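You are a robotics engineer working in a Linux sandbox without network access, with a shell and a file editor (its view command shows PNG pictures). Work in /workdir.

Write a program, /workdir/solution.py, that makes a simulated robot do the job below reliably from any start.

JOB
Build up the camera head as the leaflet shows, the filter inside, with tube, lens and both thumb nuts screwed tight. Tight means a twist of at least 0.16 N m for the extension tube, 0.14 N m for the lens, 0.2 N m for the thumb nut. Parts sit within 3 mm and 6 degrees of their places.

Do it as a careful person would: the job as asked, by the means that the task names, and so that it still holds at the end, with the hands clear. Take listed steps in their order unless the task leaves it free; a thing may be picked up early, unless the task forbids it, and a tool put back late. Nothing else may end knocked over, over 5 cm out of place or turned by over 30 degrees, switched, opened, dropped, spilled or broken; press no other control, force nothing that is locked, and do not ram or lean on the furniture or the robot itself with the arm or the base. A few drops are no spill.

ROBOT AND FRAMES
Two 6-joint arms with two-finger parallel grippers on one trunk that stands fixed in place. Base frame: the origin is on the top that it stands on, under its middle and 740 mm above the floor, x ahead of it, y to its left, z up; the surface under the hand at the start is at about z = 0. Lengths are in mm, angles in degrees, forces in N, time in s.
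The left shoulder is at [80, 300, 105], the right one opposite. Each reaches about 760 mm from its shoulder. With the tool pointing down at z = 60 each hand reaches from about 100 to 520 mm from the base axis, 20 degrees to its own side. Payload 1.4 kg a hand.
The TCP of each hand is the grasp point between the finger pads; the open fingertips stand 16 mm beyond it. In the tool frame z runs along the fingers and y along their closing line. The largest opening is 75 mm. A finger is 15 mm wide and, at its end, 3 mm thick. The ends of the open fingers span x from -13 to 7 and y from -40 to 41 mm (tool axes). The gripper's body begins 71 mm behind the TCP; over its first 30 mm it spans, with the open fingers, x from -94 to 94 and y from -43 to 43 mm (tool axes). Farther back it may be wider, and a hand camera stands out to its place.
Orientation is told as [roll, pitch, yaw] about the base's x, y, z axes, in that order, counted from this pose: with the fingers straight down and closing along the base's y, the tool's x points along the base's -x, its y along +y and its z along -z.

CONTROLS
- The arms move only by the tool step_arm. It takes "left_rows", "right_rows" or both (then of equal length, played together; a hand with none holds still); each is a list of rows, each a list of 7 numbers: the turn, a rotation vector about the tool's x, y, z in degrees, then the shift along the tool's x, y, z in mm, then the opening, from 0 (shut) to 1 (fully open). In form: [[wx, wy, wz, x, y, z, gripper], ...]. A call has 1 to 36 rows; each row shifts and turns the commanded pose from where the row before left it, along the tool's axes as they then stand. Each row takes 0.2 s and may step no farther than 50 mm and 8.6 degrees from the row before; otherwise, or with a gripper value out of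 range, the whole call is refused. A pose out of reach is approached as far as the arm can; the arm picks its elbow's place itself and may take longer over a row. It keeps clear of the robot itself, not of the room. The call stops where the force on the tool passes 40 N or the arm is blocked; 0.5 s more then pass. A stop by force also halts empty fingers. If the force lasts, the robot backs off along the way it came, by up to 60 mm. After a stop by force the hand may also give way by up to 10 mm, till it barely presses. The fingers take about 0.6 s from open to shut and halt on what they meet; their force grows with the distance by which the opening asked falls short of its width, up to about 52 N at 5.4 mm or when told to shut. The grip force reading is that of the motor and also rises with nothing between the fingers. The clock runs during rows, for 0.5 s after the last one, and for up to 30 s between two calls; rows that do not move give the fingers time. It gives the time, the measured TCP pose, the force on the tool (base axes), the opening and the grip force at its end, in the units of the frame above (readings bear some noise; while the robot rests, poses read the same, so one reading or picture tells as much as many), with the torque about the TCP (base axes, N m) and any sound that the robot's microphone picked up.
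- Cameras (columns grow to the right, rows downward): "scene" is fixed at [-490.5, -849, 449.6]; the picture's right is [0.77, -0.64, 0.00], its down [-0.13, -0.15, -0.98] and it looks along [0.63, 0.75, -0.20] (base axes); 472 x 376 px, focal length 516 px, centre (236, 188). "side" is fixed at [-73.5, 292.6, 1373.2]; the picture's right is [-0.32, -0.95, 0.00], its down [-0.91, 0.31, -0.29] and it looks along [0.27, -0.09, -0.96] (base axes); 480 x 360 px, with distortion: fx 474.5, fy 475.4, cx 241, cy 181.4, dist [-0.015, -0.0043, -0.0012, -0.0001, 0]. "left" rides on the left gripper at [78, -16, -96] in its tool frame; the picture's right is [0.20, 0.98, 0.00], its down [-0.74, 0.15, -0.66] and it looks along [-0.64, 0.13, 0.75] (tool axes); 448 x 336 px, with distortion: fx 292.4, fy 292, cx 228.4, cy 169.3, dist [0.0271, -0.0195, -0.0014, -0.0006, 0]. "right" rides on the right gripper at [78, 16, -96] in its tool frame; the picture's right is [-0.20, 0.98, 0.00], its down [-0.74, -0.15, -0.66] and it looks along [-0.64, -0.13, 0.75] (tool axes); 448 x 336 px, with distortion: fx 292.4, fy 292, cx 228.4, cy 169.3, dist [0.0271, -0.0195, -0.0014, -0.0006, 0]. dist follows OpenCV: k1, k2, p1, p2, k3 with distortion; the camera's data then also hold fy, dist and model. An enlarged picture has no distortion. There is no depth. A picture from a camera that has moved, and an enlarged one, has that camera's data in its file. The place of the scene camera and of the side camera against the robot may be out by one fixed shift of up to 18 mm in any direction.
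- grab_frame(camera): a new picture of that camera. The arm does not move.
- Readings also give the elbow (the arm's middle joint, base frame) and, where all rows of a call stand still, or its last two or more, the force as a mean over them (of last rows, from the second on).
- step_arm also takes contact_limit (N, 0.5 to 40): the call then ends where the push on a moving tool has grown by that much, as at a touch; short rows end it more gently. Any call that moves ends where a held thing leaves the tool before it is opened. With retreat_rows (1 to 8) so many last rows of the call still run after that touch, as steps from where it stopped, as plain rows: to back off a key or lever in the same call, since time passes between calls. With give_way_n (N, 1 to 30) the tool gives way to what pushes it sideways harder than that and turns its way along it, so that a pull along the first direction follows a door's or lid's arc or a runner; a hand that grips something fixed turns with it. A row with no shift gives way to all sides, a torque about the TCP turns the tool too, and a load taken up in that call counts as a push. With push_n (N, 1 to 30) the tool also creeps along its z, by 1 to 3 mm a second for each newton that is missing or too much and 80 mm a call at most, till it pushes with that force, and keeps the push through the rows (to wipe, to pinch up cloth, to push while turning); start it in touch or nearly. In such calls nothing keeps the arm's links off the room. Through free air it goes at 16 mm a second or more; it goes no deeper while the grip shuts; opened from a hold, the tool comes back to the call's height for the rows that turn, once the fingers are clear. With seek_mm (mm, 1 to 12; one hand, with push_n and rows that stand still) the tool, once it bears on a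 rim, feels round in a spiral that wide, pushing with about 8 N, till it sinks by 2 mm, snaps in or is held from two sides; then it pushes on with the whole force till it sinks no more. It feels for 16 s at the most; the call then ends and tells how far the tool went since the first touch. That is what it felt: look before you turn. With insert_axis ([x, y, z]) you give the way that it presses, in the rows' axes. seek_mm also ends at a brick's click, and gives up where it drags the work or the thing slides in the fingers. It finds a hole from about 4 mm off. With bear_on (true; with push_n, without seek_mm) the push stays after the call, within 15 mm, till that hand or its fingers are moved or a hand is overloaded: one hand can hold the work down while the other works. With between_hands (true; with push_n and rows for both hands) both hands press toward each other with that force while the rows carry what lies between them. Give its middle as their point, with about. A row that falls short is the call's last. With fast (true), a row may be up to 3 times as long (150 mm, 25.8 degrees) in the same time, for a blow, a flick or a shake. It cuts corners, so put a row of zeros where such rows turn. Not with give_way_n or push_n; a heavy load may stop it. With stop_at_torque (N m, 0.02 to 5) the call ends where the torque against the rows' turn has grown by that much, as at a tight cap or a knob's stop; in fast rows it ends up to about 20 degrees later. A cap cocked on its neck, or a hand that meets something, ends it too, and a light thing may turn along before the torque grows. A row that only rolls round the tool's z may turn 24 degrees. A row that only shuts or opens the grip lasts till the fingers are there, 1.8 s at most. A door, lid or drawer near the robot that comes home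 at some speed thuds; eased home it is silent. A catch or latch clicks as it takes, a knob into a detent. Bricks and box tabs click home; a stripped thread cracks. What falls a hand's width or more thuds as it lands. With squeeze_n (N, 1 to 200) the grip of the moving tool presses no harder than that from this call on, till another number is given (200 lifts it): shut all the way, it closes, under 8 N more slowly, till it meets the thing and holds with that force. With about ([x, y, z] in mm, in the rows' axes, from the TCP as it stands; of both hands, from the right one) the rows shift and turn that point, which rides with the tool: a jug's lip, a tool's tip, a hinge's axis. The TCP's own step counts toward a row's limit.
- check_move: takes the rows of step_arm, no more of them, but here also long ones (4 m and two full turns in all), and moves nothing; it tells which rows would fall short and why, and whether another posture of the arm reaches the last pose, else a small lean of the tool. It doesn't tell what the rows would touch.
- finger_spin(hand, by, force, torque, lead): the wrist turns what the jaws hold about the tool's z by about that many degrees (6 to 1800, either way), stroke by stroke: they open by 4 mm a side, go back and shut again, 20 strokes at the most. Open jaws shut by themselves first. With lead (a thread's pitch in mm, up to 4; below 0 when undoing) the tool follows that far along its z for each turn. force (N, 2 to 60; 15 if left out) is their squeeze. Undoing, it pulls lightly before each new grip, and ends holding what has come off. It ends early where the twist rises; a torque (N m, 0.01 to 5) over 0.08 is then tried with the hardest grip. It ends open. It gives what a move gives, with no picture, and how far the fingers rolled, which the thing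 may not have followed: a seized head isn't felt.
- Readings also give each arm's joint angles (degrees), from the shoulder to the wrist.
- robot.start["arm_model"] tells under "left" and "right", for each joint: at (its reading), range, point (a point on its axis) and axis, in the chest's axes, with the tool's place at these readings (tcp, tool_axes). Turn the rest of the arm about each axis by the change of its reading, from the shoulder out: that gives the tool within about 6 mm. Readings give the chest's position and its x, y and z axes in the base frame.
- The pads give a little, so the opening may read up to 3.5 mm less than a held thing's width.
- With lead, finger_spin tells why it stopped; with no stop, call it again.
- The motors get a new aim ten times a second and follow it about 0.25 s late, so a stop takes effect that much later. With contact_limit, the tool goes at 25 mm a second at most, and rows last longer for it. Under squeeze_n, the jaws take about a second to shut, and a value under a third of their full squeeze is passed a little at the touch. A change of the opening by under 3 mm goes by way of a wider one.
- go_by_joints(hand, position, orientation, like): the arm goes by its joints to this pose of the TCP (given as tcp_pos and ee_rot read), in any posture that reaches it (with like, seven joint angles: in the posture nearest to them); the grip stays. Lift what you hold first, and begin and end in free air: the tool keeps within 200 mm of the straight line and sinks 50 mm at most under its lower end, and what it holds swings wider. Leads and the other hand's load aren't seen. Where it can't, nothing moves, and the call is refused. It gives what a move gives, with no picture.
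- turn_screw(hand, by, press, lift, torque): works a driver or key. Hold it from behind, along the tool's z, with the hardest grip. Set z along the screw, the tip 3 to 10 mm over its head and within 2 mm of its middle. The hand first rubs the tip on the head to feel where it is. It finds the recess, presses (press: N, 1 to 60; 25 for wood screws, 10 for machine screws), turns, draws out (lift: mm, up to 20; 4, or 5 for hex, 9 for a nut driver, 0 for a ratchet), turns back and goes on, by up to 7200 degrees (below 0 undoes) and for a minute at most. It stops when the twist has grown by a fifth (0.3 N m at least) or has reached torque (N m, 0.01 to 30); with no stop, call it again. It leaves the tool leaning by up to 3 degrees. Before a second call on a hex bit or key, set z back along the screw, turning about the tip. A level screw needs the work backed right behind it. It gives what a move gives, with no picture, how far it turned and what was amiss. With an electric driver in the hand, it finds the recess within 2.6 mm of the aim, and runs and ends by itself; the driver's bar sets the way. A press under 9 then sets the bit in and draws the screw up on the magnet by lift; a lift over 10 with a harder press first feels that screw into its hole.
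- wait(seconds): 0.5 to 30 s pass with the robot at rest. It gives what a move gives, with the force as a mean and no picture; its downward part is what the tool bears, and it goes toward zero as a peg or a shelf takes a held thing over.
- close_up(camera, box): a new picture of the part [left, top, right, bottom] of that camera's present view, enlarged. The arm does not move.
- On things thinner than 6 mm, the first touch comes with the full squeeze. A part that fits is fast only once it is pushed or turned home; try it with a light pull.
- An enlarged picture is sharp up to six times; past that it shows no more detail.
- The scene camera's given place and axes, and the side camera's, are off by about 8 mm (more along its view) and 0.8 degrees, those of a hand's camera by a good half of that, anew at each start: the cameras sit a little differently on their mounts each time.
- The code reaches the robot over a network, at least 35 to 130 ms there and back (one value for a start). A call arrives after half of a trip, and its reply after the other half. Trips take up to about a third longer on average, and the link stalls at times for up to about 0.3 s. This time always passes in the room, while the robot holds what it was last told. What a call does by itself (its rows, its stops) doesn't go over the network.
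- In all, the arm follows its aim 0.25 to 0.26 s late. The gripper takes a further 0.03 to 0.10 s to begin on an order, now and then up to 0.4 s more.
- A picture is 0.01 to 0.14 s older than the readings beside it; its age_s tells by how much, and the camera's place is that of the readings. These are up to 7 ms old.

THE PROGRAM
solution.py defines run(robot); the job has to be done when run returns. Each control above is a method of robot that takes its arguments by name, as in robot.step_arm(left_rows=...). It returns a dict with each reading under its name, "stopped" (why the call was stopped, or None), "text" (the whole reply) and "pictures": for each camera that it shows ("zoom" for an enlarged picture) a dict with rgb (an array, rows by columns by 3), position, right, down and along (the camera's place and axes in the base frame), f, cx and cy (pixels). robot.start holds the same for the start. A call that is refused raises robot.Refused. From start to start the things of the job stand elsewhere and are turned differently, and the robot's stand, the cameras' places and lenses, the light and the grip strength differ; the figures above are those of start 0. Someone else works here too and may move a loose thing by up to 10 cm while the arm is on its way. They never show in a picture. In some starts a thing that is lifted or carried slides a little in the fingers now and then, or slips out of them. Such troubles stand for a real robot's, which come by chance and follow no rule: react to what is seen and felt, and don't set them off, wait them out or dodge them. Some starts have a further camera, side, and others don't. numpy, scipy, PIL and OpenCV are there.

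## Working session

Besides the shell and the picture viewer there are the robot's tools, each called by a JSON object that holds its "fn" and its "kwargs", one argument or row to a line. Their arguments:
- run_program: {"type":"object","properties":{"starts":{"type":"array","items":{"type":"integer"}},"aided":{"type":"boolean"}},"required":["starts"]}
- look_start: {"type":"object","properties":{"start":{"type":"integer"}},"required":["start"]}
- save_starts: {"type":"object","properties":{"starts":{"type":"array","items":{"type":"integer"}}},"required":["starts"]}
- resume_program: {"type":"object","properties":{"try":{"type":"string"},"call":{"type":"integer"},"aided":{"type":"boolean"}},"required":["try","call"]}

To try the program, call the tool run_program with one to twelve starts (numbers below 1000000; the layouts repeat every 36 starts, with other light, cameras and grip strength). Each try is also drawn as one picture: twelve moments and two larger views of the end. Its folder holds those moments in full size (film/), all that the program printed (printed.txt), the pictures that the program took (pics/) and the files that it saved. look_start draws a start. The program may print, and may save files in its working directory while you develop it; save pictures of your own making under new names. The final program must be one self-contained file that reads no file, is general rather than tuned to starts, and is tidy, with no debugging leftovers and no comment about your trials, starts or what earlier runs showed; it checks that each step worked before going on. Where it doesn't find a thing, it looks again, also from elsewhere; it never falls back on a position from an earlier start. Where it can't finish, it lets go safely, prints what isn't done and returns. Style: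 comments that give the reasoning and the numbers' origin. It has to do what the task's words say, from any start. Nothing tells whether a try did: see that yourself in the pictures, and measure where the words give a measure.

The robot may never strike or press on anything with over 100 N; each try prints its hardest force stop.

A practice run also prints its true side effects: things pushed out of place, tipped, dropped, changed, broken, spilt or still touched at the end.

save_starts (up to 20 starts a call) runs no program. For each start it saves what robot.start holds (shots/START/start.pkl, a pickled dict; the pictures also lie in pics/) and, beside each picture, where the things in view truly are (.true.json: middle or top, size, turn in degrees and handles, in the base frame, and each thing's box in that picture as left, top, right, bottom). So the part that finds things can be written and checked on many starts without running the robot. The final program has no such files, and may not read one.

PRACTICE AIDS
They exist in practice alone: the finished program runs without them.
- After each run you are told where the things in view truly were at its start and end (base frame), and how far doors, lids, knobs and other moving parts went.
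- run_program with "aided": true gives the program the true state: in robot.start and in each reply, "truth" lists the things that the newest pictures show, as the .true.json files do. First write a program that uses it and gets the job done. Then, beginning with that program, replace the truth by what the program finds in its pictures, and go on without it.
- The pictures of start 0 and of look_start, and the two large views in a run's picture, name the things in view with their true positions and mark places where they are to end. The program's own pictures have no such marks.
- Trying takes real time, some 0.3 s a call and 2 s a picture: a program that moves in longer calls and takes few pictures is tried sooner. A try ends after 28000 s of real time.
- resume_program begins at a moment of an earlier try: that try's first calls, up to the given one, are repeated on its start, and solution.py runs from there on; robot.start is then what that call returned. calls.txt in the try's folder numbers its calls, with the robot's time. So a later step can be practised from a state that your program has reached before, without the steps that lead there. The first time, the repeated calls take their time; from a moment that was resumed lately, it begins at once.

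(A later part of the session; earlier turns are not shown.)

{"fn": "run_program", "kwargs": {
  "starts": [40279,530829,848265,21540,491051,328162,426486,905507,200435,784340,151985,118648]
}}

```text
start 40279: the program ran to its end; ended at 7063 s after 1754 calls; force stops 0; side effects: none; picture: runs/034_start40279/film.png
truly, at the start (base frame, mm): red filter middle [208.0, 116.0, 5.0], turned -178.0 degrees; ring light middle [195.0, -18.0, 8.0], turned 0.0 degrees; spacer middle [147.0, 240.0, 28.0], turned 43.0 degrees; spacer middle [166.0, 123.0, 7.0], turned 153.0 degrees; extension tube middle [377.0, 24.0, 9.0], turned -9.0 degrees; lens middle [355.0, 380.0, 25.0], turned -117.0 degrees; thumb nut middle [133.0, -92.0, 8.0], turned -57.0 degrees; thumb nut middle [198.0, 56.0, 8.0], turned 68.0 degrees; optics board middle [360.0, 309.0, 11.0], turned -98.0 degrees; light rest middle [360.0, -120.0, 6.0], turned -90.0 degrees; leaflet middle [570.0, 15.0, 133.0], turned -95.0 degrees; box of nitrile gloves middle [640.0, 630.0, 33.0], turned -86.0 degrees
truly, at the end (base frame, mm): red filter middle [320.0, 100.0, 59.0], turned 29.0 degrees; ring light middle [320.0, 100.0, 116.0], turned -90.0 degrees; spacer middle [320.0, 156.0, 80.0], turned -166.0 degrees; spacer middle [321.0, 44.0, 80.0], turned 78.0 degrees; extension tube middle [320.0, 100.0, 65.0], turned -91.0 degrees; lens middle [320.0, 100.0, 88.0], turned 23.0 degrees; thumb nut middle [320.0, 156.0, 126.0], turned -119.0 degrees; thumb nut middle [320.0, 44.0, 125.0], turned 123.0 degrees; optics board middle [360.0, 309.0, 11.0], turned -98.0 degrees; light rest middle [360.0, -120.0, 6.0], turned -90.0 degrees
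something is in the left hand's way; trying again
the left arm stopped in row 18 (left hand): the held thing left the tool; the commanded pose is now the measured one; trying again
the thumb nut does not run down its thread; trying again
the thumb nut does not run down its thread; trying again
the thumb nut does not run down its thread; trying again
the thumb nut does not run down its thread; trying again
the thumb nut does not run down its thread; trying again
the thumb nut does not run down its thread; trying again
the thumb nut does not run down its thread; trying again
the thumb nut does not run down its thread; trying again
the thumb nut does not run down its thread; trying again
the thumb nut does not run down its thread; trying again
the thumb nut does not run down its thread; trying again
the thumb nut does not run down its thread; trying again
the thumb nut does not run down its thread; trying again
Stopped: the thumb nut does not run down its thread. Not built in: thumb nut.
[1754 7062s] end real 6788.78 cpu 204.44

start 530829: the program ran to its end; ended at 1706 s after 744 calls; force stops 0; side effects: none; picture: runs/034_start530829/film.png
truly, at the start (base frame, mm): red filter middle [158.0, 148.0, 5.0], turned -63.0 degrees; ring light middle [231.0, -230.0, 8.0], turned -19.0 degrees; spacer middle [509.0, 84.0, 28.0], turned 20.0 degrees; spacer middle [358.0, 344.0, 28.0], turned 38.0 degrees; extension tube middle [208.0, 11.0, 9.0], turned -82.0 degrees; lens middle [339.0, 39.0, 19.0], turned -9.0 degrees; thumb nut middle [479.0, -112.0, 8.0], turned -42.0 degrees; thumb nut middle [278.0, -14.0, 8.0], turned -157.0 degrees; light rest middle [410.0, -270.0, 6.0], turned -90.0 degrees; optics board middle [370.0, 170.0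, 11.0], turned -90.0 degrees; leaflet middle [646.0, -61.0, 133.0], turned -94.0 degrees; box of nitrile gloves middle [690.0, 480.0, 33.0], turned -86.0 degrees
truly, at the end (base frame, mm): red filter middle [370.0, -50.0, 59.0], turned -60.0 degrees; ring light middle [370.0, -50.0, 116.0], turned 90.0 degrees; spacer middle [370.0, -106.0, 80.0], turned 34.0 degrees; spacer middle [371.0, 6.0, 80.0], turned 46.0 degrees; extension tube middle [370.0, -50.0, 65.0], turned 24.0 degrees; lens middle [370.0, -50.0, 88.0], turned 23.0 degrees; thumb nut middle [370.0, -106.0, 125.0], turned -75.0 degrees; thumb nut middle [370.0, 6.0, 125.0], turned -104.0 degrees; optics board middle [370.0, 170.0, 11.0], turned -90.0 degrees; light rest middle [410.0, -270.0, 6.0], turned -90.0 degrees
[744 1706s] end real 1977.13 cpu 131.86

start 848265: the program ran to its end; ended at 1659 s after 669 calls; force stops 0; side effects: none; picture: runs/034_start848265/film.png
truly, at the start (base frame, mm): red filter middle [277.0, 186.0, 11.0], turned -94.0 degrees; ring light middle [342.0, -498.0, 15.0], turned 85.0 degrees; spacer middle [452.0, -81.0, 28.0], turned 41.0 degrees; spacer middle [262.0, -52.0, 28.0], turned -2.0 degrees; extension tube middle [327.0, -65.0, 9.0], turned -179.0 degrees; lens middle [535.0, 180.0, 19.0], turned 15.0 degrees; thumb nut middle [156.0, -107.0, 8.0], turned 15.0 degrees; thumb nut middle [443.0, -172.0, 8.0], turned -109.0 degrees; light rest middle [332.0, -394.0, 6.0], turned -78.0 degrees; optics board middle [330.0, 114.0, 11.0], turned -90.0 degrees; leaflet middle [644.0, -121.0, 133.0], turned -82.0 degrees; box of nitrile gloves middle [690.0, 380.0, 33.0], turned -86.0 degrees
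truly, at the end (base frame, mm): red filter middle [370.0, -150.0, 59.0], turned -36.0 degrees; ring light middle [370.0, -150.0, 116.0], turned -90.0 degrees; spacer middle [370.0, -206.0, 80.0], turned 92.0 degrees; spacer middle [371.0, -94.0, 80.0], turned 39.0 degrees; extension tube middle [370.0, -150.0, 65.0], turned 12.0 degrees; lens middle [370.0, -150.0, 88.0], turned 21.0 degrees; thumb nut middle [370.0, -94.0, 125.0], turned 147.0 degrees; thumb nut middle [370.0, -206.0, 125.0], turned 73.0 degrees; light rest middle [332.0, -394.0, 6.0], turned -78.0 degrees; optics board middle [330.0, 114.0, 11.0], turned -90.0 degrees
the thumb nut is not where it was; trying again
[669 1659s] end real 1936.92 cpu 143.23

start 21540: the program ran to its end; ended at 1587 s after 646 calls; force stops 0; side effects: none; picture: runs/034_start21540/film.png
truly, at the start (base frame, mm): red filter middle [316.0, 55.0, 5.0], turned -1.0 degrees; ring light middle [389.0, -43.0, 8.0], turned -21.0 degrees; spacer middle [498.0, 306.0, 28.0], turned -56.0 degrees; spacer middle [517.0, 44.0, 28.0], turned 154.0 degrees; extension tube middle [464.0, 137.0, 9.0], turned 34.0 degrees; lens middle [297.0, 160.0, 19.0], turned -35.0 degrees; thumb nut middle [235.0, -123.0, 8.0], turned -124.0 degrees; thumb nut middle [333.0, -178.0, 8.0], turned -169.0 degrees; optics board middle [370.0, 270.0, 11.0], turned -90.0 degrees; light rest middle [410.0, -170.0, 6.0], turned -90.0 degrees; leaflet middle [662.0, 113.0, 133.0], turned -97.0 degrees; box of nitrile gloves middle [690.0, 580.0, 33.0], turned -86.0 degrees
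truly, at the end (base frame, mm): red filter middle [370.0, 50.0, 59.0], turned -23.0 degrees; ring light middle [370.0, 50.0, 116.0], turned -90.0 degrees; spacer middle [370.0, 106.0, 80.0], turned -51.0 degrees; spacer middle [370.0, -6.0, 80.0], turned -173.0 degrees; extension tube middle [370.0, 50.0, 65.0], turned -85.0 degrees; lens middle [370.0, 50.0, 88.0], turned 137.0 degrees; thumb nut middle [370.0, 106.0, 125.0], turned -113.0 degrees; thumb nut middle [370.0, -6.0, 125.0], turned 170.0 degrees; optics board middle [370.0, 270.0, 11.0], turned -90.0 degrees; light rest middle [410.0, -170.0, 6.0], turned -90.0 degrees
[646 1586s] end real 1757.22 cpu 122.82

start 491051: the program ran to its end; ended at 1709 s after 777 calls; force stops 0; side effects: none; picture: runs/034_start491051/film.png
truly, at the start (base frame, mm): red filter middle [460.0, 414.0, 5.0], turned 70.0 degrees; ring light middle [419.0, -45.0, 8.0], turned -159.0 degrees; spacer middle [263.0, 368.0, 28.0], turned -168.0 degrees; spacer middle [287.0, 287.0, 28.0], turned -162.0 degrees; extension tube middle [208.0, 239.0, 9.0], turned -176.0 degrees; lens middle [469.0, 358.0, 19.0], turned -154.0 degrees; thumb nut middle [499.0, 241.0, 8.0], turned 13.0 degrees; thumb nut middle [305.0, 57.0, 8.0], turned -48.0 degrees; optics board middle [370.0, 470.0, 11.0], turned -90.0 degrees; leaflet middle [662.0, 295.0, 133.0], turned -83.0 degrees; light rest middle [371.0, 30.0, 6.0], turned -97.0 degrees
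truly, at the end (base frame, mm): red filter middle [370.0, 250.0, 59.0], turned 40.0 degrees; ring light middle [370.0, 250.0, 116.0], turned -90.0 degrees; spacer middle [371.0, 306.0, 80.0], turned -177.0 degrees; spacer middle [371.0, 194.0, 80.0], turned -117.0 degrees; extension tube middle [370.0, 250.0, 65.0], turned -107.0 degrees; lens middle [370.0, 250.0, 88.0], turned -159.0 degrees; thumb nut middle [370.0, 194.0, 125.0], turned -75.0 degrees; thumb nut middle [370.0, 306.0, 125.0], turned -111.0 degrees; optics board middle [370.0, 470.0, 11.0], turned -90.0 degrees
the filter does not go in; trying again
[777 1709s] end real 1964.27 cpu 119.91

start 328162: the program ran to its end; ended at 1531 s after 655 calls; force stops 0; side effects: none; picture: runs/034_start328162/film.png
truly, at the start (base frame, mm): red filter middle [467.0, 262.0, 5.0], turned 33.0 degrees; ring light middle [312.0, -272.0, 20.0], turned 83.0 degrees; spacer middle [146.0, 48.0, 28.0], turned -56.0 degrees; spacer middle [220.0, -70.0, 28.0], turned 172.0 degrees; extension tube middle [279.0, -101.0, 9.0], turned 165.0 degrees; lens middle [223.0, -9.0, 19.0], turned 129.0 degrees; thumb nut middle [227.0, -220.0, 8.0], turned 129.0 degrees; thumb nut middle [462.0, -139.0, 8.0], turned 58.0 degrees; light rest middle [305.0, -306.0, 6.0], turned -98.0 degrees; optics board middle [370.0, 170.0, 11.0], turned -90.0 degrees; leaflet middle [651.0, 63.0, 133.0], turned -96.0 degrees; box of nitrile gloves middle [690.0, 480.0, 33.0], turned -86.0 degrees
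truly, at the end (base frame, mm): red filter middle [370.0, -50.0, 59.0], turned 67.0 degrees; ring light middle [370.0, -50.0, 116.0], turned 90.0 degrees; spacer middle [370.0, 6.0, 80.0], turned 40.0 degrees; spacer middle [370.0, -106.0, 80.0], turned -120.0 degrees; extension tube middle [370.0, -50.0, 65.0], turned -175.0 degrees; lens middle [370.0, -50.0, 88.0], turned 168.0 degrees; thumb nut middle [370.0, 6.0, 125.0], turned 176.0 degrees; thumb nut middle [370.0, -106.0, 125.0], turned 26.0 degrees; light rest middle [305.0, -306.0, 6.0], turned -98.0 degrees; optics board middle [370.0, 170.0, 11.0], turned -90.0 degrees
the thumb nut is not where it was; trying again
[655 1531s] end real 1785.49 cpu 124.10

start 426486: the program ran to its end; ended at 1566 s after 673 calls; force stops 0; side effects: none; picture: runs/034_start426486/film.png
truly, at the start (base frame, mm): red filter middle [412.0, 453.0, 5.0], turned -9.0 degrees; ring light middle [187.0, 31.0, 10.0], turned 146.0 degrees; spacer middle [296.0, 78.0, 28.0], turned 175.0 degrees; spacer middle [494.0, 103.0, 28.0], turned 141.0 degrees; extension tube middle [540.0, 163.0, 9.0], turned 119.0 degrees; lens middle [242.0, 383.0, 19.0], turned 40.0 degrees; thumb nut middle [381.0, 51.0, 8.0], turned 116.0 degrees; thumb nut middle [2.0, 97.0, 8.0], turned -165.0 degrees; optics board middle [523.0, 283.0, 11.0], turned -135.0 degrees; leaflet middle [593.0, -49.0, 133.0], turned -143.0 degrees; light rest middle [234.0, -10.0, 6.0], turned -96.0 degrees
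truly, at the end (base frame, mm): red filter middle [368.0, 128.0, 59.0], turned 123.0 degrees; ring light middle [368.0, 127.0, 116.0], turned 45.0 degrees; spacer middle [329.0, 88.0, 80.0], turned 117.0 degrees; spacer middle [408.0, 167.0, 80.0], turned -139.0 degrees; extension tube middle [368.0, 127.0, 65.0], turned 163.0 degrees; lens middle [368.0, 127.0, 88.0], turned -11.0 degrees; thumb nut middle [328.0, 88.0, 125.0], turned 95.0 degrees; thumb nut middle [407.0, 167.0, 125.0], turned 117.0 degrees
[673 1566s] end real 1880.52 cpu 132.31

start 905507: the program ran to its end; ended at 1608 s after 661 calls; force stops 0; side effects: none; picture: runs/034_start905507/film.png
truly, at the start (base frame, mm): red filter middle [240.0, 398.0, 5.0], turned 49.0 degrees; ring light middle [505.0, -66.0, 14.0], turned -105.0 degrees; spacer middle [525.0, 450.0, 28.0], turned -141.0 degrees; spacer middle [237.0, 202.0, 28.0], turned 85.0 degrees; extension tube middle [263.0, 311.0, 9.0], turned 177.0 degrees; lens middle [399.0, 333.0, 19.0], turned -71.0 degrees; thumb nut middle [490.0, 113.0, 8.0], turned -72.0 degrees; thumb nut middle [384.0, -125.0, 8.0], turned 156.0 degrees; optics board middle [370.0, 470.0, 11.0], turned -90.0 degrees; leaflet middle [656.0, 326.0, 133.0], turned -87.0 degrees; light rest middle [573.0, 20.0, 6.0], turned -118.0 degrees
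truly, at the end (base frame, mm): red filter middle [370.0, 250.0, 59.0], turned -85.0 degrees; ring light middle [370.0, 250.0, 116.0], turned -90.0 degrees; spacer middle [371.0, 306.0, 80.0], turned -116.0 degrees; spacer middle [370.0, 194.0, 80.0], turned 47.0 degrees; extension tube middle [370.0, 250.0, 65.0], turned -173.0 degrees; lens middle [370.0, 250.0, 88.0], turned -58.0 degrees; thumb nut middle [370.0, 194.0, 125.0], turned -134.0 degrees; thumb nut middle [370.0, 306.0, 125.0], turned 163.0 degrees; optics board middle [370.0, 470.0, 11.0], turned -90.0 degrees
[661 1608s] end real 1770.33 cpu 127.09

start 200435: the program ran to its end; ended at 1539 s after 609 calls; force stops 0; side effects: none; picture: runs/034_start200435/film.png
truly, at the start (base frame, mm): red filter middle [157.0, 187.0, 5.0], turned -102.0 degrees; ring light middle [233.0, -19.0, 8.0], turned -62.0 degrees; spacer middle [486.0, 186.0, 28.0], turned 57.0 degrees; spacer middle [282.0, 89.0, 28.0], turned 6.0 degrees; extension tube middle [222.0, 295.0, 9.0], turned 134.0 degrees; lens middle [494.0, 135.0, 19.0], turned -2.0 degrees; thumb nut middle [369.0, -42.0, 8.0], turned -95.0 degrees; thumb nut middle [457.0, 40.0, 8.0], turned 107.0 degrees; optics board middle [370.0, 320.0, 11.0], turned -90.0 degrees; light rest middle [410.0, -120.0, 6.0], turned -90.0 degrees; leaflet middle [637.0, 69.0, 133.0], turned -91.0 degrees
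truly, at the end (base frame, mm): red filter middle [370.0, 100.0, 59.0], turned 167.0 degrees; ring light middle [370.0, 100.0, 116.0], turned -90.0 degrees; spacer middle [370.0, 156.0, 80.0], turned 84.0 degrees; spacer middle [371.0, 44.0, 80.0], turned -43.0 degrees; extension tube middle [370.0, 100.0, 65.0], turned 10.0 degrees; lens middle [370.0, 100.0, 88.0], turned 26.0 degrees; thumb nut middle [370.0, 44.0, 125.0], turned -111.0 degrees; thumb nut middle [370.0, 156.0, 125.0], turned 141.0 degrees; optics board middle [370.0, 320.0, 11.0], turned -90.0 degrees; light rest middle [410.0, -120.0, 6.0], turned -90.0 degrees
[609 1539s] end real 1698.18 cpu 115.24

start 784340: the program ran to its end; ended at 1921 s after 842 calls; force stops 0; side effects: none; picture: runs/034_start784340/film.png
truly, at the start (base frame, mm): red filter middle [339.0, 558.0, 5.0], turned -169.0 degrees; ring light middle [488.0, -61.0, 15.0], turned 110.0 degrees; spacer middle [420.0, 520.0, 28.0], turned -162.0 degrees; spacer middle [541.0, 215.0, 28.0], turned -53.0 degrees; extension tube middle [305.0, 233.0, 9.0], turned 57.0 degrees; lens middle [471.0, 186.0, 19.0], turned 3.0 degrees; thumb nut middle [224.0, -185.0, 8.0], turned -119.0 degrees; thumb nut middle [251.0, -135.0, 8.0], turned 45.0 degrees; optics board middle [370.0, 370.0, 11.0], turned -90.0 degrees; light rest middle [456.0, -49.0, 6.0], turned -123.0 degrees; leaflet middle [677.0, 183.0, 133.0], turned -90.0 degrees
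truly, at the end (base frame, mm): red filter middle [370.0, 150.0, 59.0], turned -177.0 degrees; ring light middle [370.0, 150.0, 116.0], turned 90.0 degrees; spacer middle [370.0, 206.0, 80.0], turned -166.0 degrees; spacer middle [370.0, 94.0, 80.0], turned -92.0 degrees; extension tube middle [370.0, 150.0, 65.0], turned 146.0 degrees; lens middle [370.0, 150.0, 88.0], turned 8.0 degrees; thumb nut middle [370.0, 206.0, 125.0], turned 25.0 degrees; thumb nut middle [370.0, 94.0, 125.0], turned 87.0 degrees; optics board middle [370.0, 370.0, 11.0], turned -90.0 degrees
the filter is not where it was; trying again
the left arm stopped in row 9 (left hand): the held thing left the tool; the commanded pose is now the measured one; trying again
the right arm has no free way; trying again
[842 1921s] end real 2212.60 cpu 190.67

start 151985: the program ran to its end; ended at 1671 s after 691 calls; force stops 0; side effects: none; picture: runs/034_start151985/film.png
truly, at the start (base frame, mm): red filter middle [573.0, 213.0, 5.0], turned 160.0 degrees; ring light middle [267.0, -270.0, 14.0], turned -148.0 degrees; spacer middle [293.0, -16.0, 28.0], turned 175.0 degrees; spacer middle [449.0, 32.0, 28.0], turned -120.0 degrees; extension tube middle [214.0, 151.0, 9.0], turned -77.0 degrees; lens middle [412.0, 204.0, 25.0], turned 5.0 degrees; thumb nut middle [226.0, -129.0, 8.0], turned -149.0 degrees; thumb nut middle [389.0, 44.0, 8.0], turned -74.0 degrees; optics board middle [355.0, 216.0, 11.0], turned -104.0 degrees; light rest middle [324.0, -180.0, 6.0], turned -70.0 degrees; leaflet middle [610.0, -44.0, 133.0], turned -85.0 degrees; box of nitrile gloves middle [690.0, 480.0, 33.0], turned -86.0 degrees
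truly, at the end (base frame, mm): red filter middle [370.0, -50.0, 59.0], turned 97.0 degrees; ring light middle [370.0, -50.0, 116.0], turned -90.0 degrees; spacer middle [370.0, -106.0, 80.0], turned -123.0 degrees; spacer middle [371.0, 6.0, 80.0], turned -67.0 degrees; extension tube middle [370.0, -50.0, 65.0], turned -17.0 degrees; lens middle [370.0, -50.0, 88.0], turned -24.0 degrees; thumb nut middle [370.0, -106.0, 125.0], turned -146.0 degrees; thumb nut middle [370.0, 6.0, 125.0], turned 9.0 degrees; optics board middle [355.0, 216.0, 11.0], turned -104.0 degrees; light rest middle [324.0, -180.0, 6.0], turned -70.0 degrees
[691 1671s] end real 1957.72 cpu 140.08

start 118648: the program ran to its end; ended at 1663 s after 701 calls; force stops 0; side effects: none; picture: runs/034_start118648/film.png
truly, at the start (base frame, mm): red filter middle [476.0, 537.0, 8.0], turned -69.0 degrees; ring light middle [441.0, 175.0, 11.0], turned 109.0 degrees; spacer middle [632.0, 377.0, 28.0], turned 178.0 degrees; spacer middle [456.0, 273.0, 28.0], turned -16.0 degrees; extension tube middle [222.0, 555.0, 9.0], turned 36.0 degrees; lens middle [186.0, 295.0, 19.0], turned 137.0 degrees; thumb nut middle [289.0, 191.0, 8.0], turned 85.0 degrees; thumb nut middle [147.0, 59.0, 8.0], turned 32.0 degrees; optics board middle [401.0, 497.0, 11.0], turned -97.0 degrees; leaflet middle [620.0, 129.0, 133.0], turned -89.0 degrees; light rest middle [410.0, 30.0, 6.0], turned -90.0 degrees
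truly, at the end (base frame, mm): red filter middle [370.0, 250.0, 59.0], turned -139.0 degrees; ring light middle [370.0, 250.0, 116.0], turned -90.0 degrees; spacer middle [370.0, 306.0, 80.0], turned -103.0 degrees; spacer middle [370.0, 194.0, 80.0], turned -115.0 degrees; extension tube middle [370.0, 250.0, 65.0], turned 134.0 degrees; lens middle [370.0, 250.0, 88.0], turned -180.0 degrees; thumb nut middle [370.0, 194.0, 125.0], turned 108.0 degrees; thumb nut middle [370.0, 306.0, 125.0], turned 133.0 degrees; optics board middle [401.0, 497.0, 11.0], turned -97.0 degrees
the filter is not where it was; trying again
[701 1663s] end real 1880.05 cpu 133.85
```

```bash
cd /workdir && ./sm 034_start40279 | head -80; ls runs/034_start40279 | head; wc -l src/*
```

```text
104 plans [left, 2.57, right, 2.39]
104 PLAN filter left True lean 0 [47 2 126 47 88 40.] [45 17 95 63 88 -50.]
134 PUT [1.01 -0.1 -0.44] 0.46
137 plans [left, 2.94, right, 2.67]
137 PLAN extension tube left True lean 5 [40 37 78 57 91 37.] [42 14 97 60 85 -42.]
163 PUT [0.02 -0.11 1.68] 0.34
167 STROKES left 25 216 144.00
231 plans [left, 2.92, right, -7.73]
231 PLAN lens left True lean 5 [-25 17 105 58 85 39.] [50 6 103 66 93 -105.]
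263 PUT [-0.26 0.08 2.31] 0.65
267 STROKES left 5 312 152.00
309 plans [left, 2.39, right, -7.96]
309 PLAN spacer left True lean 50 [17 -10 154 37 51 76.] [53 -13 135 6 106 11.]
317 TROUBLE something is in the left hands way
325 plans [left, 2.36, right, -7.96]
325 PLAN spacer left True lean 50 [36 -21 149 40 45 -84.] [74 11 122 36 138 -104.]
356 PUT [0.45 -0.64 1.05] 0.19
360 plans [left, 1.07, right, -8.04]
360 PLAN spacer left True lean 40 [48 15 126 76 91 -8.] [-0 -11 134 44 49 98.]
402 PUT [-0.29 0.92 1.74] 0.11
405 plans [left, 2.82, right, 2.67]
405 PLAN ring light left True lean 20 [72 17 107 49 107 77.] [37 2 100 58 74 -46.]
444 PUT [-0.51 0.03 0.32] 0.36
447 plans [left, 2.81, right, 2.77]
447 PLAN thumb nut left True lean 15 [62 4 122 45 73 -79.] [46 13 84 63 87 -8.]
473 PUT [-0.27 -0.24 6.1] 0.30
476 STROKES left 15 306 146.00
538 plans [left, 2.84, right, 2.7]
538 PLAN thumb nut left True lean 15 [81 25 95 40 85 -15.] [30 -2 101 61 85 -14.]
549 SOUND heard: thud
550 TROUBLE the left arm stopped in row 18 left hand: the held thing left the tool; the commanded pose is now the measured one
583 plans [left, 2.81, right, 2.7]
583 PLAN thumb nut left True lean 15 [43 51 55 57 81 -33.] [31 -2 101 62 93 15.]
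616 PUT [0.04 0.55 -4.11] 0.29
619 STROKES left 10 322 162.00
691 TROUBLE the thumb nut does not run down its thread
700 STROKES left 10 322 162.00
772 TROUBLE the thumb nut does not run down its thread
781 STROKES left 10 322 162.00
853 TROUBLE the thumb nut does not run down its thread
862 STROKES left 10 322 162.00
934 TROUBLE the thumb nut does not run down its thread
943 STROKES left 10 320 160.00
1015 TROUBLE the thumb nut does not run down its thread
1026 STROKES left 10 320 160.00
1098 TROUBLE the thumb nut does not run down its thread
1107 STROKES left 10 320 160.00
1179 TROUBLE the thumb nut does not run down its thread
1188 STROKES left 10 320 160.00
1260 TROUBLE the thumb nut does not run down its thread
1269 STROKES left 10 320 160.00
1341 TROUBLE the thumb nut does not run down its thread
1352 STROKES left 10 320 160.00
1424 TROUBLE the thumb nut does not run down its thread
1433 STROKES left 10 320 160.00
1505 TROUBLE the thumb nut does not run down its thread
1514 STROKES left 10 320 160.00
1586 TROUBLE the thumb nut does not run down its thread
1595 STROKES left 10 320 160.00
1667 TROUBLE the thumb nut does not run down its thread
1678 STROKES left 10 320 160.00
1750 TROUBLE the thumb nut does not run down its thread
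calls.txt
film
film.png
log.pkl
notes.txt
pics
printed.txt
solution.py
   130 src/a_kin.py
   235 src/b_edges.py
    95 src/c_shapes.py
   109 src/d_belief.py
   276 src/e_hand.py
   455 src/f_see.py
   207 src/g_plan.py
   327 src/h_work.py
    14 src/header.txt
   164 src/i_job.py
  2012 total
```

```bash
cd /workdir && cat src/h_work.py
```

```text
from g_plan import *  #DEV


# ----------------------------------------------------------------------------
# Taking, carrying and fitting parts.
# ----------------------------------------------------------------------------
PAD_FRICTION = 0.47   # the jaws slip on a knurled rim at this times their squeeze times its diameter
TWIST_DOUBT = 0.26    # N m; the joints' friction adds up to about 0.15 to the twist that is read
HOME = 1.3            # a part seen lower than this over its place is down; heights are seen to about 0.6 mm
# N m. While running down, the jaws slip before a crossed thread can come to harm, and a stroke stops at a
# rise that is just over the joints' friction. For tightening they hold a little more than is to be read.
RUNNING_SLIP, RUNNING_STOP, TIGHTENING_SLIP = 0.3, 0.08, 0.65


class Lost(Trouble):
    """A part is not where it was."""


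def unspun(pose, like):
    """A round part's pose, turned about its own axis to be as near as can be to another."""
    return frame(turn_onto(like[:3, 2], pose[:3, 2]) @ like[:3, :3], pose[:3, 3])


def offset(part, seat, cell):
    """How far a part is from its seat, in the camera base's axes."""
    return (inv(cell.base.pose) @ part.pose)[:3, 3] - seat.pose[:3, 3]


def is_seated(part, seat, cell):
    """Whether a part is down in its place or, if it has a thread, on the start of that."""
    x, y, z = offset(part, seat, cell)
    if not seat.entry:   # a place on the bench
        return np.hypot(x, y) < 15
    return np.hypot(x, y) < 3 and z < (seat.inside + 0.5 if seat.twist else 2.2) and angle_between(part.pose[:3, 2], UP) < 5


def check_grip(hand, kind):
    if abs(hand.gap + 1 - kind.width) > 3.5:   # the pads give, so the gap reads a little short
        raise Trouble(f"the jaws did not shut squarely on the {kind.name}")


def take(part, plan):
    """Grips and lifts a part. It is looked at three times on the way down, as someone may have moved it."""
    hand, kind = plan.hand, part.kind

    def look(doubt):
        before = part.pose
        if hidden_from(hand, hand.pose, part, part.pose) > 0.5:   # then the base, which hides it, has to guide the hand
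            sight_base(hand)
        elif not sight_part(hand, part, doubt):
            raise Lost(f"the {kind.name} is not where it was")
        if kind is not RING_LIGHT:
            part.pose = unspun(part.pose, before)
        if angle_between(part.pose[:3, 2], UP) < 3:
            part.pose = turned_about(part.pose, turn_onto(part.pose[:3, 2], UP), apply(part.pose @ plan.grip, PAD))
        return part.pose @ plan.grip

    hand.other.park()
    hand.opening = plan.opening
    hand.travel(hand.postures(shifted(part.pose @ plan.grip, plan.hover * UP)))
    tool = look(15)
    above = min(apply(part.pose, kind.shape.corners)[:, 2].max() + 10 - apply(tool, PAD)[2], plan.hover)
    hand.line(shifted(tool, above * UP), 2 * GENTLE)
    tool = look(4)
    hand.settle(shifted(tool, above * UP), PAD, 1.5, 2.5)
    hand.line(shifted(tool, UP), GENTLE)
    tool = look(3)
    hand.settle(tool, PAD, 0.8, 0.8)
    hand.set_jaws(0)
    check_grip(hand, kind)
    hand.load, hand.origin = part, (shifted(hand.pose, plan.aside + plan.hover * UP), plan.hover, lowest(part))
    hand.belief.restart("held", inv(plan.grip), [2, 2, 2, 1.5, 1.5, 1.5])
    if plan.aside.any():
        hand.glide(hand.postures(shifted(tool, np.array([8 * UP, 12 * UP + plan.aside]))), GENTLE)
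    hand.line(shifted(tool, plan.aside + plan.hover * UP), 2 * GENTLE)


def sight_load(hand, tipped=False):
    """Learns how the load sits in the fingers. With tipped, it may have swung far since it was last seen.

    Between flat pads it can only slide along them and tip about the closing line.
    """
    part, belief, found = hand.load, hand.belief, []
    before, doubt = belief.pose("held"), 8 if tipped else 3
    view = View(hand, apply(part.pose, part.shape.corners), doubt + 2)
    for tip in range(-48, 49, 12) if tipped else [0]:
        poses = [hand.pose @ turned_about(before, about(1, tip + more), PAD) for more in (0, -4, 4)]
        fit = view.measure(part, doubt, poses)
        held = belief.pose((hand.name, "mount")) @ fit.pose
        between = abs(apply(held, part.shape.middle)[1]) < 3.5 and abs(held[1, 2]) < np.sin(np.radians(5))
        if between and convincing(view, part.kind, fit):
            found.append((fit.merit * (1 - abs(tip) / 300), held))
    if not found:
        if tipped:
            raise Trouble(f"the {part.kind.name} does not show in the fingers")
        return sight_load(hand, True)
    held = max(found, key=lambda item: item[0])[1]
    note('held moved', difference(unspun(held, before), before))  #DEV
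    belief.restart("held", held if part.kind is RING_LIGHT else unspun(held, before), [0] * 6)
    hand.cell.refresh()


class Putting:
    """Carries a held part to its seat, lowers it there and lets go."""

    def __init__(self, part, plan):
        self.part, self.hand, self.seat, self.end = part, plan.hand, plan.seat, plan.end
        self.cell = plan.hand.cell

    @property
    def held(self):
        return self.cell.belief.pose("held")

    @property
    def goal(self):
        return self.cell.base.pose @ self.seat.pose

    @property
    def height(self):
        return offset(self.part, self.seat, self.cell)[2]

    def tool_at(self, lift):
        goal, planned = self.goal, self.end @ self.held
        if self.part.kind is not RING_LIGHT:
            goal = unspun(goal, planned)
        elif goal[:3, 0] @ planned[:3, 0] < 0:
            goal = goal @ frame(about(2, 180))
        return shifted(goal, lift * UP) @ inv(self.held)

    def carry(self):
        hand, part, seat = self.hand, self.part, self.seat
        hand.travel(hand.postures(self.tool_at(seat.entry + 20)))
        if seat.entry:
            sight_base(hand)
        sight_load(hand, tipped=True)
        if ease_at(hand, part, seat, self.tool_at(0)) < -1:   # it has shifted in the fingers: come from another side
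            spins = np.array([0, 180]) if part.kind is RING_LIGHT else SPINS
            ends = self.goal @ frame(about(2, spins)) @ inv(self.held)
            worth = ease_at(hand, part, seat, ends)
            note('SHIFTED', worth.max())  #DEV
            if worth.max() < -1:
                raise Trouble(f"the {part.kind.name} has shifted too far in the fingers")
            self.end = ends[worth.argmax()]
            hand.travel(hand.postures(self.tool_at(seat.entry + 20)))

    def line_up(self):
        for _ in range(4):
            self.hand.settle(self.tool_at(self.seat.entry + 2.5), self.held[:3, 3], 0.4)
            sight_base(self.hand)
            sight_load(self.hand)
            x, y, z = offset(self.part, self.seat, self.cell)
            note('OFFER', np.array([x, y, z - self.seat.entry]), 'askew', difference(self.tool_at(0), self.hand.pose)[:3])  #DEV
            if np.hypot(x, y) < 0.7 and z < self.seat.entry + 4:
                break

    def lower(self):
        """Down till the part sinks no more. The arm gives by about 1 mm a newton, so short steps are gentle."""
        seat, stalls = self.seat, 0
        while stalls < (2 if self.height > seat.rest + 0.8 else 1) and self.height > seat.rest - 1.5:
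            before = self.height
            if seat.rest + 7 < before < seat.entry - 3:   # sliding down a stud
                self.hand.line(self.tool_at(max(before - min(seat.entry - before + 4, 20), seat.rest + 2)), GENTLE)
            else:
                self.hand.inch(self.held[:3, 3], -(4 + 1.5 * stalls) * UP, learning=0)
            stalls = 0 if self.height < before - 0.5 else stalls + 1
            note('LOWER', offset(self.part, seat, self.cell), self.cell.last[self.hand.name + '_force'])  #DEV

    def feel_round(self):
        """Slides the part to and fro over the middle of its seat, each time another way and farther, till it sinks.

        Pressing makes the arm shy to one side, so what each slide falls short by is added to the next.
        """
        sunk, shy = max(self.seat.inside, self.height - 4), np.zeros(3)
        for k in range(14):
            goal = self.goal[:3, 3] + about(2, 150 * k)[:, 0] * (0.5 + 0.12 * k) * (k > 0)
            self.hand.inch(self.held[:3, 3], np.r_[(goal + shy - self.part.pose[:3, 3])[:2], -3], learning=0)
            shy = np.clip(shy + 0.5 * (goal - self.part.pose[:3, 3]), -2.5, 2.5)
            note('FELT', offset(self.part, self.seat, self.cell))  #DEV
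            if self.height < sunk:
                break

    def run(self):
        self.carry()
        for _ in range(3):
            self.hand.line(self.tool_at(self.seat.entry + 4), GENTLE)
            if self.seat.entry:
                self.line_up()
                checkpoint('offered ' + self.part.kind.name)  #DEV
            self.lower()
            if self.height > self.seat.inside:
                self.feel_round()
                self.lower()
            sight_load(self.hand)
            note('DOWN', offset(self.part, self.seat, self.cell))  #DEV
            if self.height < self.seat.inside:
                return let_go(self.hand)
        raise Trouble(f"the {self.part.kind.name} does not go in")


def put_back(hand):
    """Sets the load down where it was taken."""
    lifted, hover, floor = hand.origin
    height = hand.pose[2, 3]
    withdraw(hand, 10)
    if hand.pose[2, 3] > height + 3:   # else it has caught on its thread, and stays there
        withdraw(hand, STUD_TOP + 15 - lowest(hand.load))
        hand.travel(hand.postures(lifted))
        hand.line(shifted(lifted, -min(lowest(hand.load) - floor, hover) * UP), GENTLE)
    let_go(hand)


def let_go(hand):
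    hand.play([hand.q])   # takes the push off
    part, hand.load = hand.load, None
    hand.set_jaws(part.kind.width + LOOSE)


def withdraw(hand, lift=HOVER):
    """Straight up, as far as the wrist allows."""
    path = hand.postures(np.array([shifted(hand.pose, z * UP) for z in np.arange(4, max(lift, 4) + 1, 4)]))
    path = path[np.cumprod(hand.margin(path) > 0) > 0]
    if len(path):
        hand.glide(path, 2 * GENTLE)


class Screwing:
    """Turns a part down its thread with strokes of the whole arm, as the leaning wrist can't roll about the thread's axis."""

    def __init__(self, cell, part, seat):
        self.cell, self.part, self.seat, self.kind = cell, part, seat, part.kind
        options = [(*plan_strokes(hand, part, seat), hand) for hand in cell.hands]
        worth, self.lean, self.spins, self.hand = max(options, key=lambda option: option[0])
        if not worth:
            raise HemmedIn(f"no hand has room to turn the {self.kind.name}")
        self.middle, self.height = np.median(self.spins), seat.rest
        note('STROKES', self.hand.name, self.lean, self.spins[0], self.spins[-1])  #DEV

    def tools(self, spins, lift=0.0):
        at_seat = self.cell.base.pose @ self.seat.pose @ grip(self.kind.grip_height, spins, self.lean)
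        return shifted(at_seat, (self.height + lift) * UP)

    @property
    def spin(self):
        return self.middle + wrap(heading((inv(self.cell.base.pose) @ self.hand.pose)[:3, 1]) - 90 - self.middle)

    def look(self):
        if not (sight_part(self.hand, self.part, 3) and is_seated(self.part, self.seat, self.cell)):
            return False
        self.height = np.clip(offset(self.part, self.seat, self.cell)[2], 0, self.seat.rest + 1)
        note('HEIGHT', offset(self.part, self.seat, self.cell))  #DEV
        return True

    def swing_to(self, spin):
        """Round the part with open jaws."""
        self.hand.opening, self.hand.squeeze = self.kind.width + LOOSE, FIRM
        spins = np.linspace(self.spin, spin, int(abs(spin - self.spin) / 7.5) + 2)[1:]
        self.hand.play(self.hand.postures(self.tools(spins)), jaws_first=True)

    def turn(self, spins, slip, **stop):
        """Through these spins, with a grip that slips at that twist."""
        hand = self.hand
        shutting, hand.opening, hand.squeeze = hand.opening > 0, 0, slip / (PAD_FRICTION * self.kind.width / 1000)
        return hand.play(hand.postures(self.tools(spins, -0.5)), jaws_first=shutting, **stop)

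    def run_down(self):
        """Light strokes till the part meets its shoulder. A thread that binds higher up is turned back and started anew."""
        hand, binds = self.hand, 0
        for count in range(int((self.seat.rest / 0.75 + 3) * 360 / np.ptp(self.spins))):   # no pitch is under 0.75 mm
            self.swing_to(self.spins[0])
            stopped = self.turn(self.spins[1:], RUNNING_SLIP, stop_at_torque=RUNNING_STOP)["stopped"]
            note('STROKE', self.spins[0] - self.spin, self.cell.last[hand.name + "_torque"][2], hand.gap)  #DEV
            check_grip(hand, self.kind)
            if stopped or count % 3 == 2:
                hand.set_jaws(self.kind.width + LOOSE)
                if binds:
                    sight_base(hand)
                self.look()
            if stopped:
                hand.synchronise()
                if self.height < HOME:
                    return
                binds += 1
                if binds % 2 == 0:
                    self.swing_to(self.spins[-1])
                    self.turn(self.spins[-2::-1], RUNNING_SLIP)
        raise Trouble(f"the {self.kind.name} does not run down its thread")

    def tighten(self):
        """One slow stroke; whether the part got tight in it.

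        From the shoulder on, the twist climbs over some 30 degrees. It is read at rest, and has to be there twice.
        """
        reached = 0
        self.swing_to(min(self.middle + 32, self.spins[0]))
        for spin in np.arange(self.spin - 4, max(self.middle - 32, self.spins[-1]), -4):
            twist = self.turn(np.array([spin]), TIGHTENING_SLIP)[self.hand.name + "_torque"][2]
            note('TIGHTEN', self.spin, twist, self.hand.gap)  #DEV
            reached += twist > self.seat.twist + TWIST_DOUBT
            if reached == 2:
                break
        self.hand.opening, self.hand.squeeze = self.kind.width + LOOSE, FIRM
        self.hand.play([self.hand.q])   # takes the twist off
        return reached == 2

    def run(self):
        hand = self.hand
        hand.opening = self.kind.width + LOOSE
        hand.travel(hand.postures(self.tools(self.middle, HOVER)))
        sight_base(hand)
        if not self.look():
            raise Lost(f"the {self.kind.name} is not on its thread")
        hand.line(self.tools(self.middle), 2 * GENTLE)
        sight_base(hand)
        try:
            for _ in range(5):
                self.run_down()
                checkpoint('snug ' + self.kind.name)  #DEV
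                if self.tighten():
                    break
            else:
                raise Trouble(f"the {self.kind.name} does not get tight")
        finally:
            self.swing_to(self.middle)   # the way out is free here
        sight_base(hand)
        if not self.look() or self.height > 1.5 * HOME:
            raise Trouble(f"the {self.kind.name} does not show on its shoulder")
        withdraw(hand)
```

```bash
cd /workdir && cat src/i_job.py
```

```text
from h_work import *  #DEV


# ----------------------------------------------------------------------------
# The job.
# ----------------------------------------------------------------------------
def seat_at(kind, x, entry, inside, rest, z, twist=0.0):
    return Seat(kind, frame(p=(x, 0, z)), entry - z, inside - z, rest - z, twist)


# The leaflet's steps in their order. The heights are those of a part's underside over the bench,
# as Seat explains them; the twists are the ones that the job asks for.
STEPS = [seat_at(RED_FILTER, 0, MOUNT_TOP, 60.4, 58.3, 54.6),
         seat_at(EXTENSION_TUBE, 0, MOUNT_TOP, 59.8, 58.0, 56.3, 0.16),
         seat_at(CAMERA_LENS, 0, 73.3, 71.8, 70.8, 68.8, 0.14),
         *(seat_at(ORANGE_SPACER, x, STUD_TOP, 55.0, 51.5, 51.5) for x in (-STUD_X, STUD_X)),
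         seat_at(RING_LIGHT, 0, STUD_TOP, 110.0, 107.6, 107.6),
         *(seat_at(THUMB_NUT, x, STUD_TOP, 126.5, 123.8, 117.6, 0.2) for x in (-STUD_X, STUD_X))]


class Job:
    def __init__(self, robot):
        self.cell = Cell(robot)
        self.survey = Survey(self.cell)

    def persist(self, step, *arguments):
        """Does a step of looking, and begins it anew if a move in it goes wrong."""
        for tries_left in (2, 1, 0):
            try:
                return step(*arguments)
            except Trouble as trouble:
                note('TROUBLE', trouble)  #DEV
                if not tries_left or isinstance(trouble, Missing):
                    raise
                self.recover()

    def get_ready(self):
        cell, survey = self.cell, self.survey
        for hand in cell.hands:
            hand.glide([hand.q + (0, -3, -16, 6, 0, 0)], CARRYING)   # straight up: a stud may stand between the fingers
            hand.synchronise()
            hand.glide([np.r_[hand.q[0], -20, 80, 84, 90, 0], PERCH], BRISK)
            self.persist(sight_fingers, hand)
        self.persist(survey.find_base)
        for hand in cell.hands:
            self.persist(survey.calibrate, hand)
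        self.persist(survey.map_bench)
        checkpoint('mapped')  #DEV
        # All parts are found first, so that the hands can keep clear of them. The large and gaudy go before the black.
        for kind in (RING_LIGHT, EXTENSION_TUBE, ORANGE_SPACER, ORANGE_SPACER, RED_FILTER, CAMERA_LENS, THUMB_NUT, THUMB_NUT):
            if not self.persist(survey.find, kind):
                print(f"A {kind.name} is not to be seen yet; it will be looked for again in its turn.")
        for t in cell.things[3:]: note('THING', _shape_name(t.shape), t.middle, heading(t.pose[:3, 0]), angle_between(t.pose[:3, 2], UP))  #DEV
        checkpoint('found')  #DEV

    def choose(self, seat):
        """The loose part that is nearest to a seat."""
        place = (self.cell.base.pose @ seat.pose)[:3, 3]
        loose = [thing for thing in self.cell.things if thing.kind is seat.kind and thing.on_base is None]
        part = min(loose, key=lambda thing: np.linalg.norm(thing.middle - place), default=None) or self.survey.find(seat.kind)
        if part is None:
            raise Missing(f"the {seat.kind.name} is nowhere to be seen")
        return part

    def bring(self, part, seat):
        """Moves a part till it is seen in its seat, by way of the bench if it has to be gripped anew."""
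        for _ in range(6):
            if is_seated(part, seat, self.cell):
                return
            self.cell.park()
            plan = plan_next(self.cell, part, seat)
            note('PLAN', seat.kind.name, plan.hand.name, plan.seat is seat, 'lean', 180 - angle_between(plan.grip[:3, 2], UP), plan.hand.postures(part.pose @ plan.grip).round(), plan.hand.postures(plan.end).round())  #DEV
            hand = plan.hand
            hand.shunned.append(part.pose @ plan.grip)   # should this go wrong, the next try differs
            take(part, plan)
            hand.shunned[-1] = plan.end
            Putting(part, plan).run()
            if not (sight_part(hand, part, 8) and is_seated(part, plan.seat, self.cell)):
                raise Lost(f"the {part.kind.name} does not show where it was put")
            note('PUT', offset(part, plan.seat, self.cell), angle_between(part.pose[:3, 2], UP))  #DEV
            withdraw(hand, max(HOVER, plan.seat.entry - 15))
            hand.shunned.pop()
        raise Trouble(f"the {part.kind.name} does not get to its place")

    def make_room(self, part):
        """Takes the loose part that is nearest to this one away to a spare place."""
        cell = self.cell
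        near = [thing for thing in cell.things if thing.kind and thing.on_base is None and 0 < thing.distance(part.middle) < 130]
        for other in sorted(near, key=lambda thing: thing.distance(part.middle + 40 * UP))[:1]:
            for place in spare_places(cell, other, cell.hands)[:1]:
                self.bring(other, stop_at(cell, other.kind, place))

    def recover(self):
        """Puts back what is held and takes both hands away."""
        for hand in self.cell.hands:
            if hand.load and hand.gap > hand.load.kind.width / 3:
                put_back(hand)
            hand.load = None
            if not hand.parked:
                hand.set_jaws(hand.gap + LOOSE if hand.opening < hand.gap - 1 else hand.gap)
                withdraw(hand)
        self.cell.park()

    def look_again(self, part, seat):
        """Whether a part that was last seen over the base has sunk into its seat, or else is still where it was."""
        last_seen = part.pose
        if np.hypot(*offset(part, seat, self.cell)[:2]) < 40 and lowest(part) > PLATE_TOP / 2:
            part.pose = shifted(self.cell.base.pose @ seat.pose, seat.rest * UP)
            if self.survey.confirm(part) or self.survey.confirm(part):   # from two sides
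                return True
        part.pose = last_seen
        return self.survey.confirm(part)

    def build_in(self, seat):
        """One step of the leaflet. There are many tries, as a part can slip out of the fingers several times running."""
        part = last_trouble = None
        for tries_left in range(14, -1, -1):
            try:
                if last_trouble:
                    self.recover()
                    if part and not self.look_again(part, seat):
                        self.cell.things.remove(part)
                        part, self.survey.views = None, []
                    elif isinstance(last_trouble, HemmedIn):
                        self.make_room(part)
                part = part or self.choose(seat)
                self.bring(part, seat)
                checkpoint(f'set {STEPS.index(seat)}')  #DEV
                for hand in self.cell.hands:
                    hand.shunned.clear()
                if seat.twist:
                    self.cell.park()
                    Screwing(self.cell, part, seat).run()
                part.on_base = seat.pose
                self.cell.refresh()
                checkpoint(f'done {STEPS.index(seat)}')  #DEV
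                return
            except Trouble as trouble:
                note('TROUBLE', trouble)  #DEV
                if not tries_left or isinstance(trouble, Missing):
                    raise
                print(f"{trouble}; trying again")
                last_trouble = trouble

    def finish(self):
        """Lets go and takes the hands clear."""
        for _ in range(3):
            try:
                return self.recover()
            except Trouble as trouble:
                print(f"The hands are not yet clear: {trouble}.")


def run(robot):
    job, left = Job(robot), list(STEPS)
    try:
        job.get_ready()
        while left:
            job.build_in(left[0])
            left.pop(0)
    except Exception as trouble:   # whatever went wrong, the hands still have to let go and get clear
        import traceback; note(traceback.format_exc())  #DEV
        print(f"Stopped: {trouble}. Not built in: {', '.join(seat.kind.name for seat in left)}.")
    job.finish()
```

```bash
cd /workdir && cat runs/034_start40279/printed.txt | head -30; awk '$1>=530 && $1<=705' runs/034_start40279/notes.txt | cut -c1-170 | grep -v "STROKE " | head -120
```

```text
something is in the left hand's way; trying again
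the left arm stopped in row 18 (left hand): the held thing left the tool; the commanded pose is now the measured one; trying again
the thumb nut does not run down its thread; trying again
the thumb nut does not run down its thread; trying again
the thumb nut does not run down its thread; trying again
the thumb nut does not run down its thread; trying again
the thumb nut does not run down its thread; trying again
the thumb nut does not run down its thread; trying again
the thumb nut does not run down its thread; trying again
the thumb nut does not run down its thread; trying again
the thumb nut does not run down its thread; trying again
the thumb nut does not run down its thread; trying again
the thumb nut does not run down its thread; trying again
the thumb nut does not run down its thread; trying again
the thumb nut does not run down its thread; trying again
Stopped: the thumb nut does not run down its thread. Not built in: thumb nut.
[1754 7062s] end real 6788.78 cpu 204.44
```

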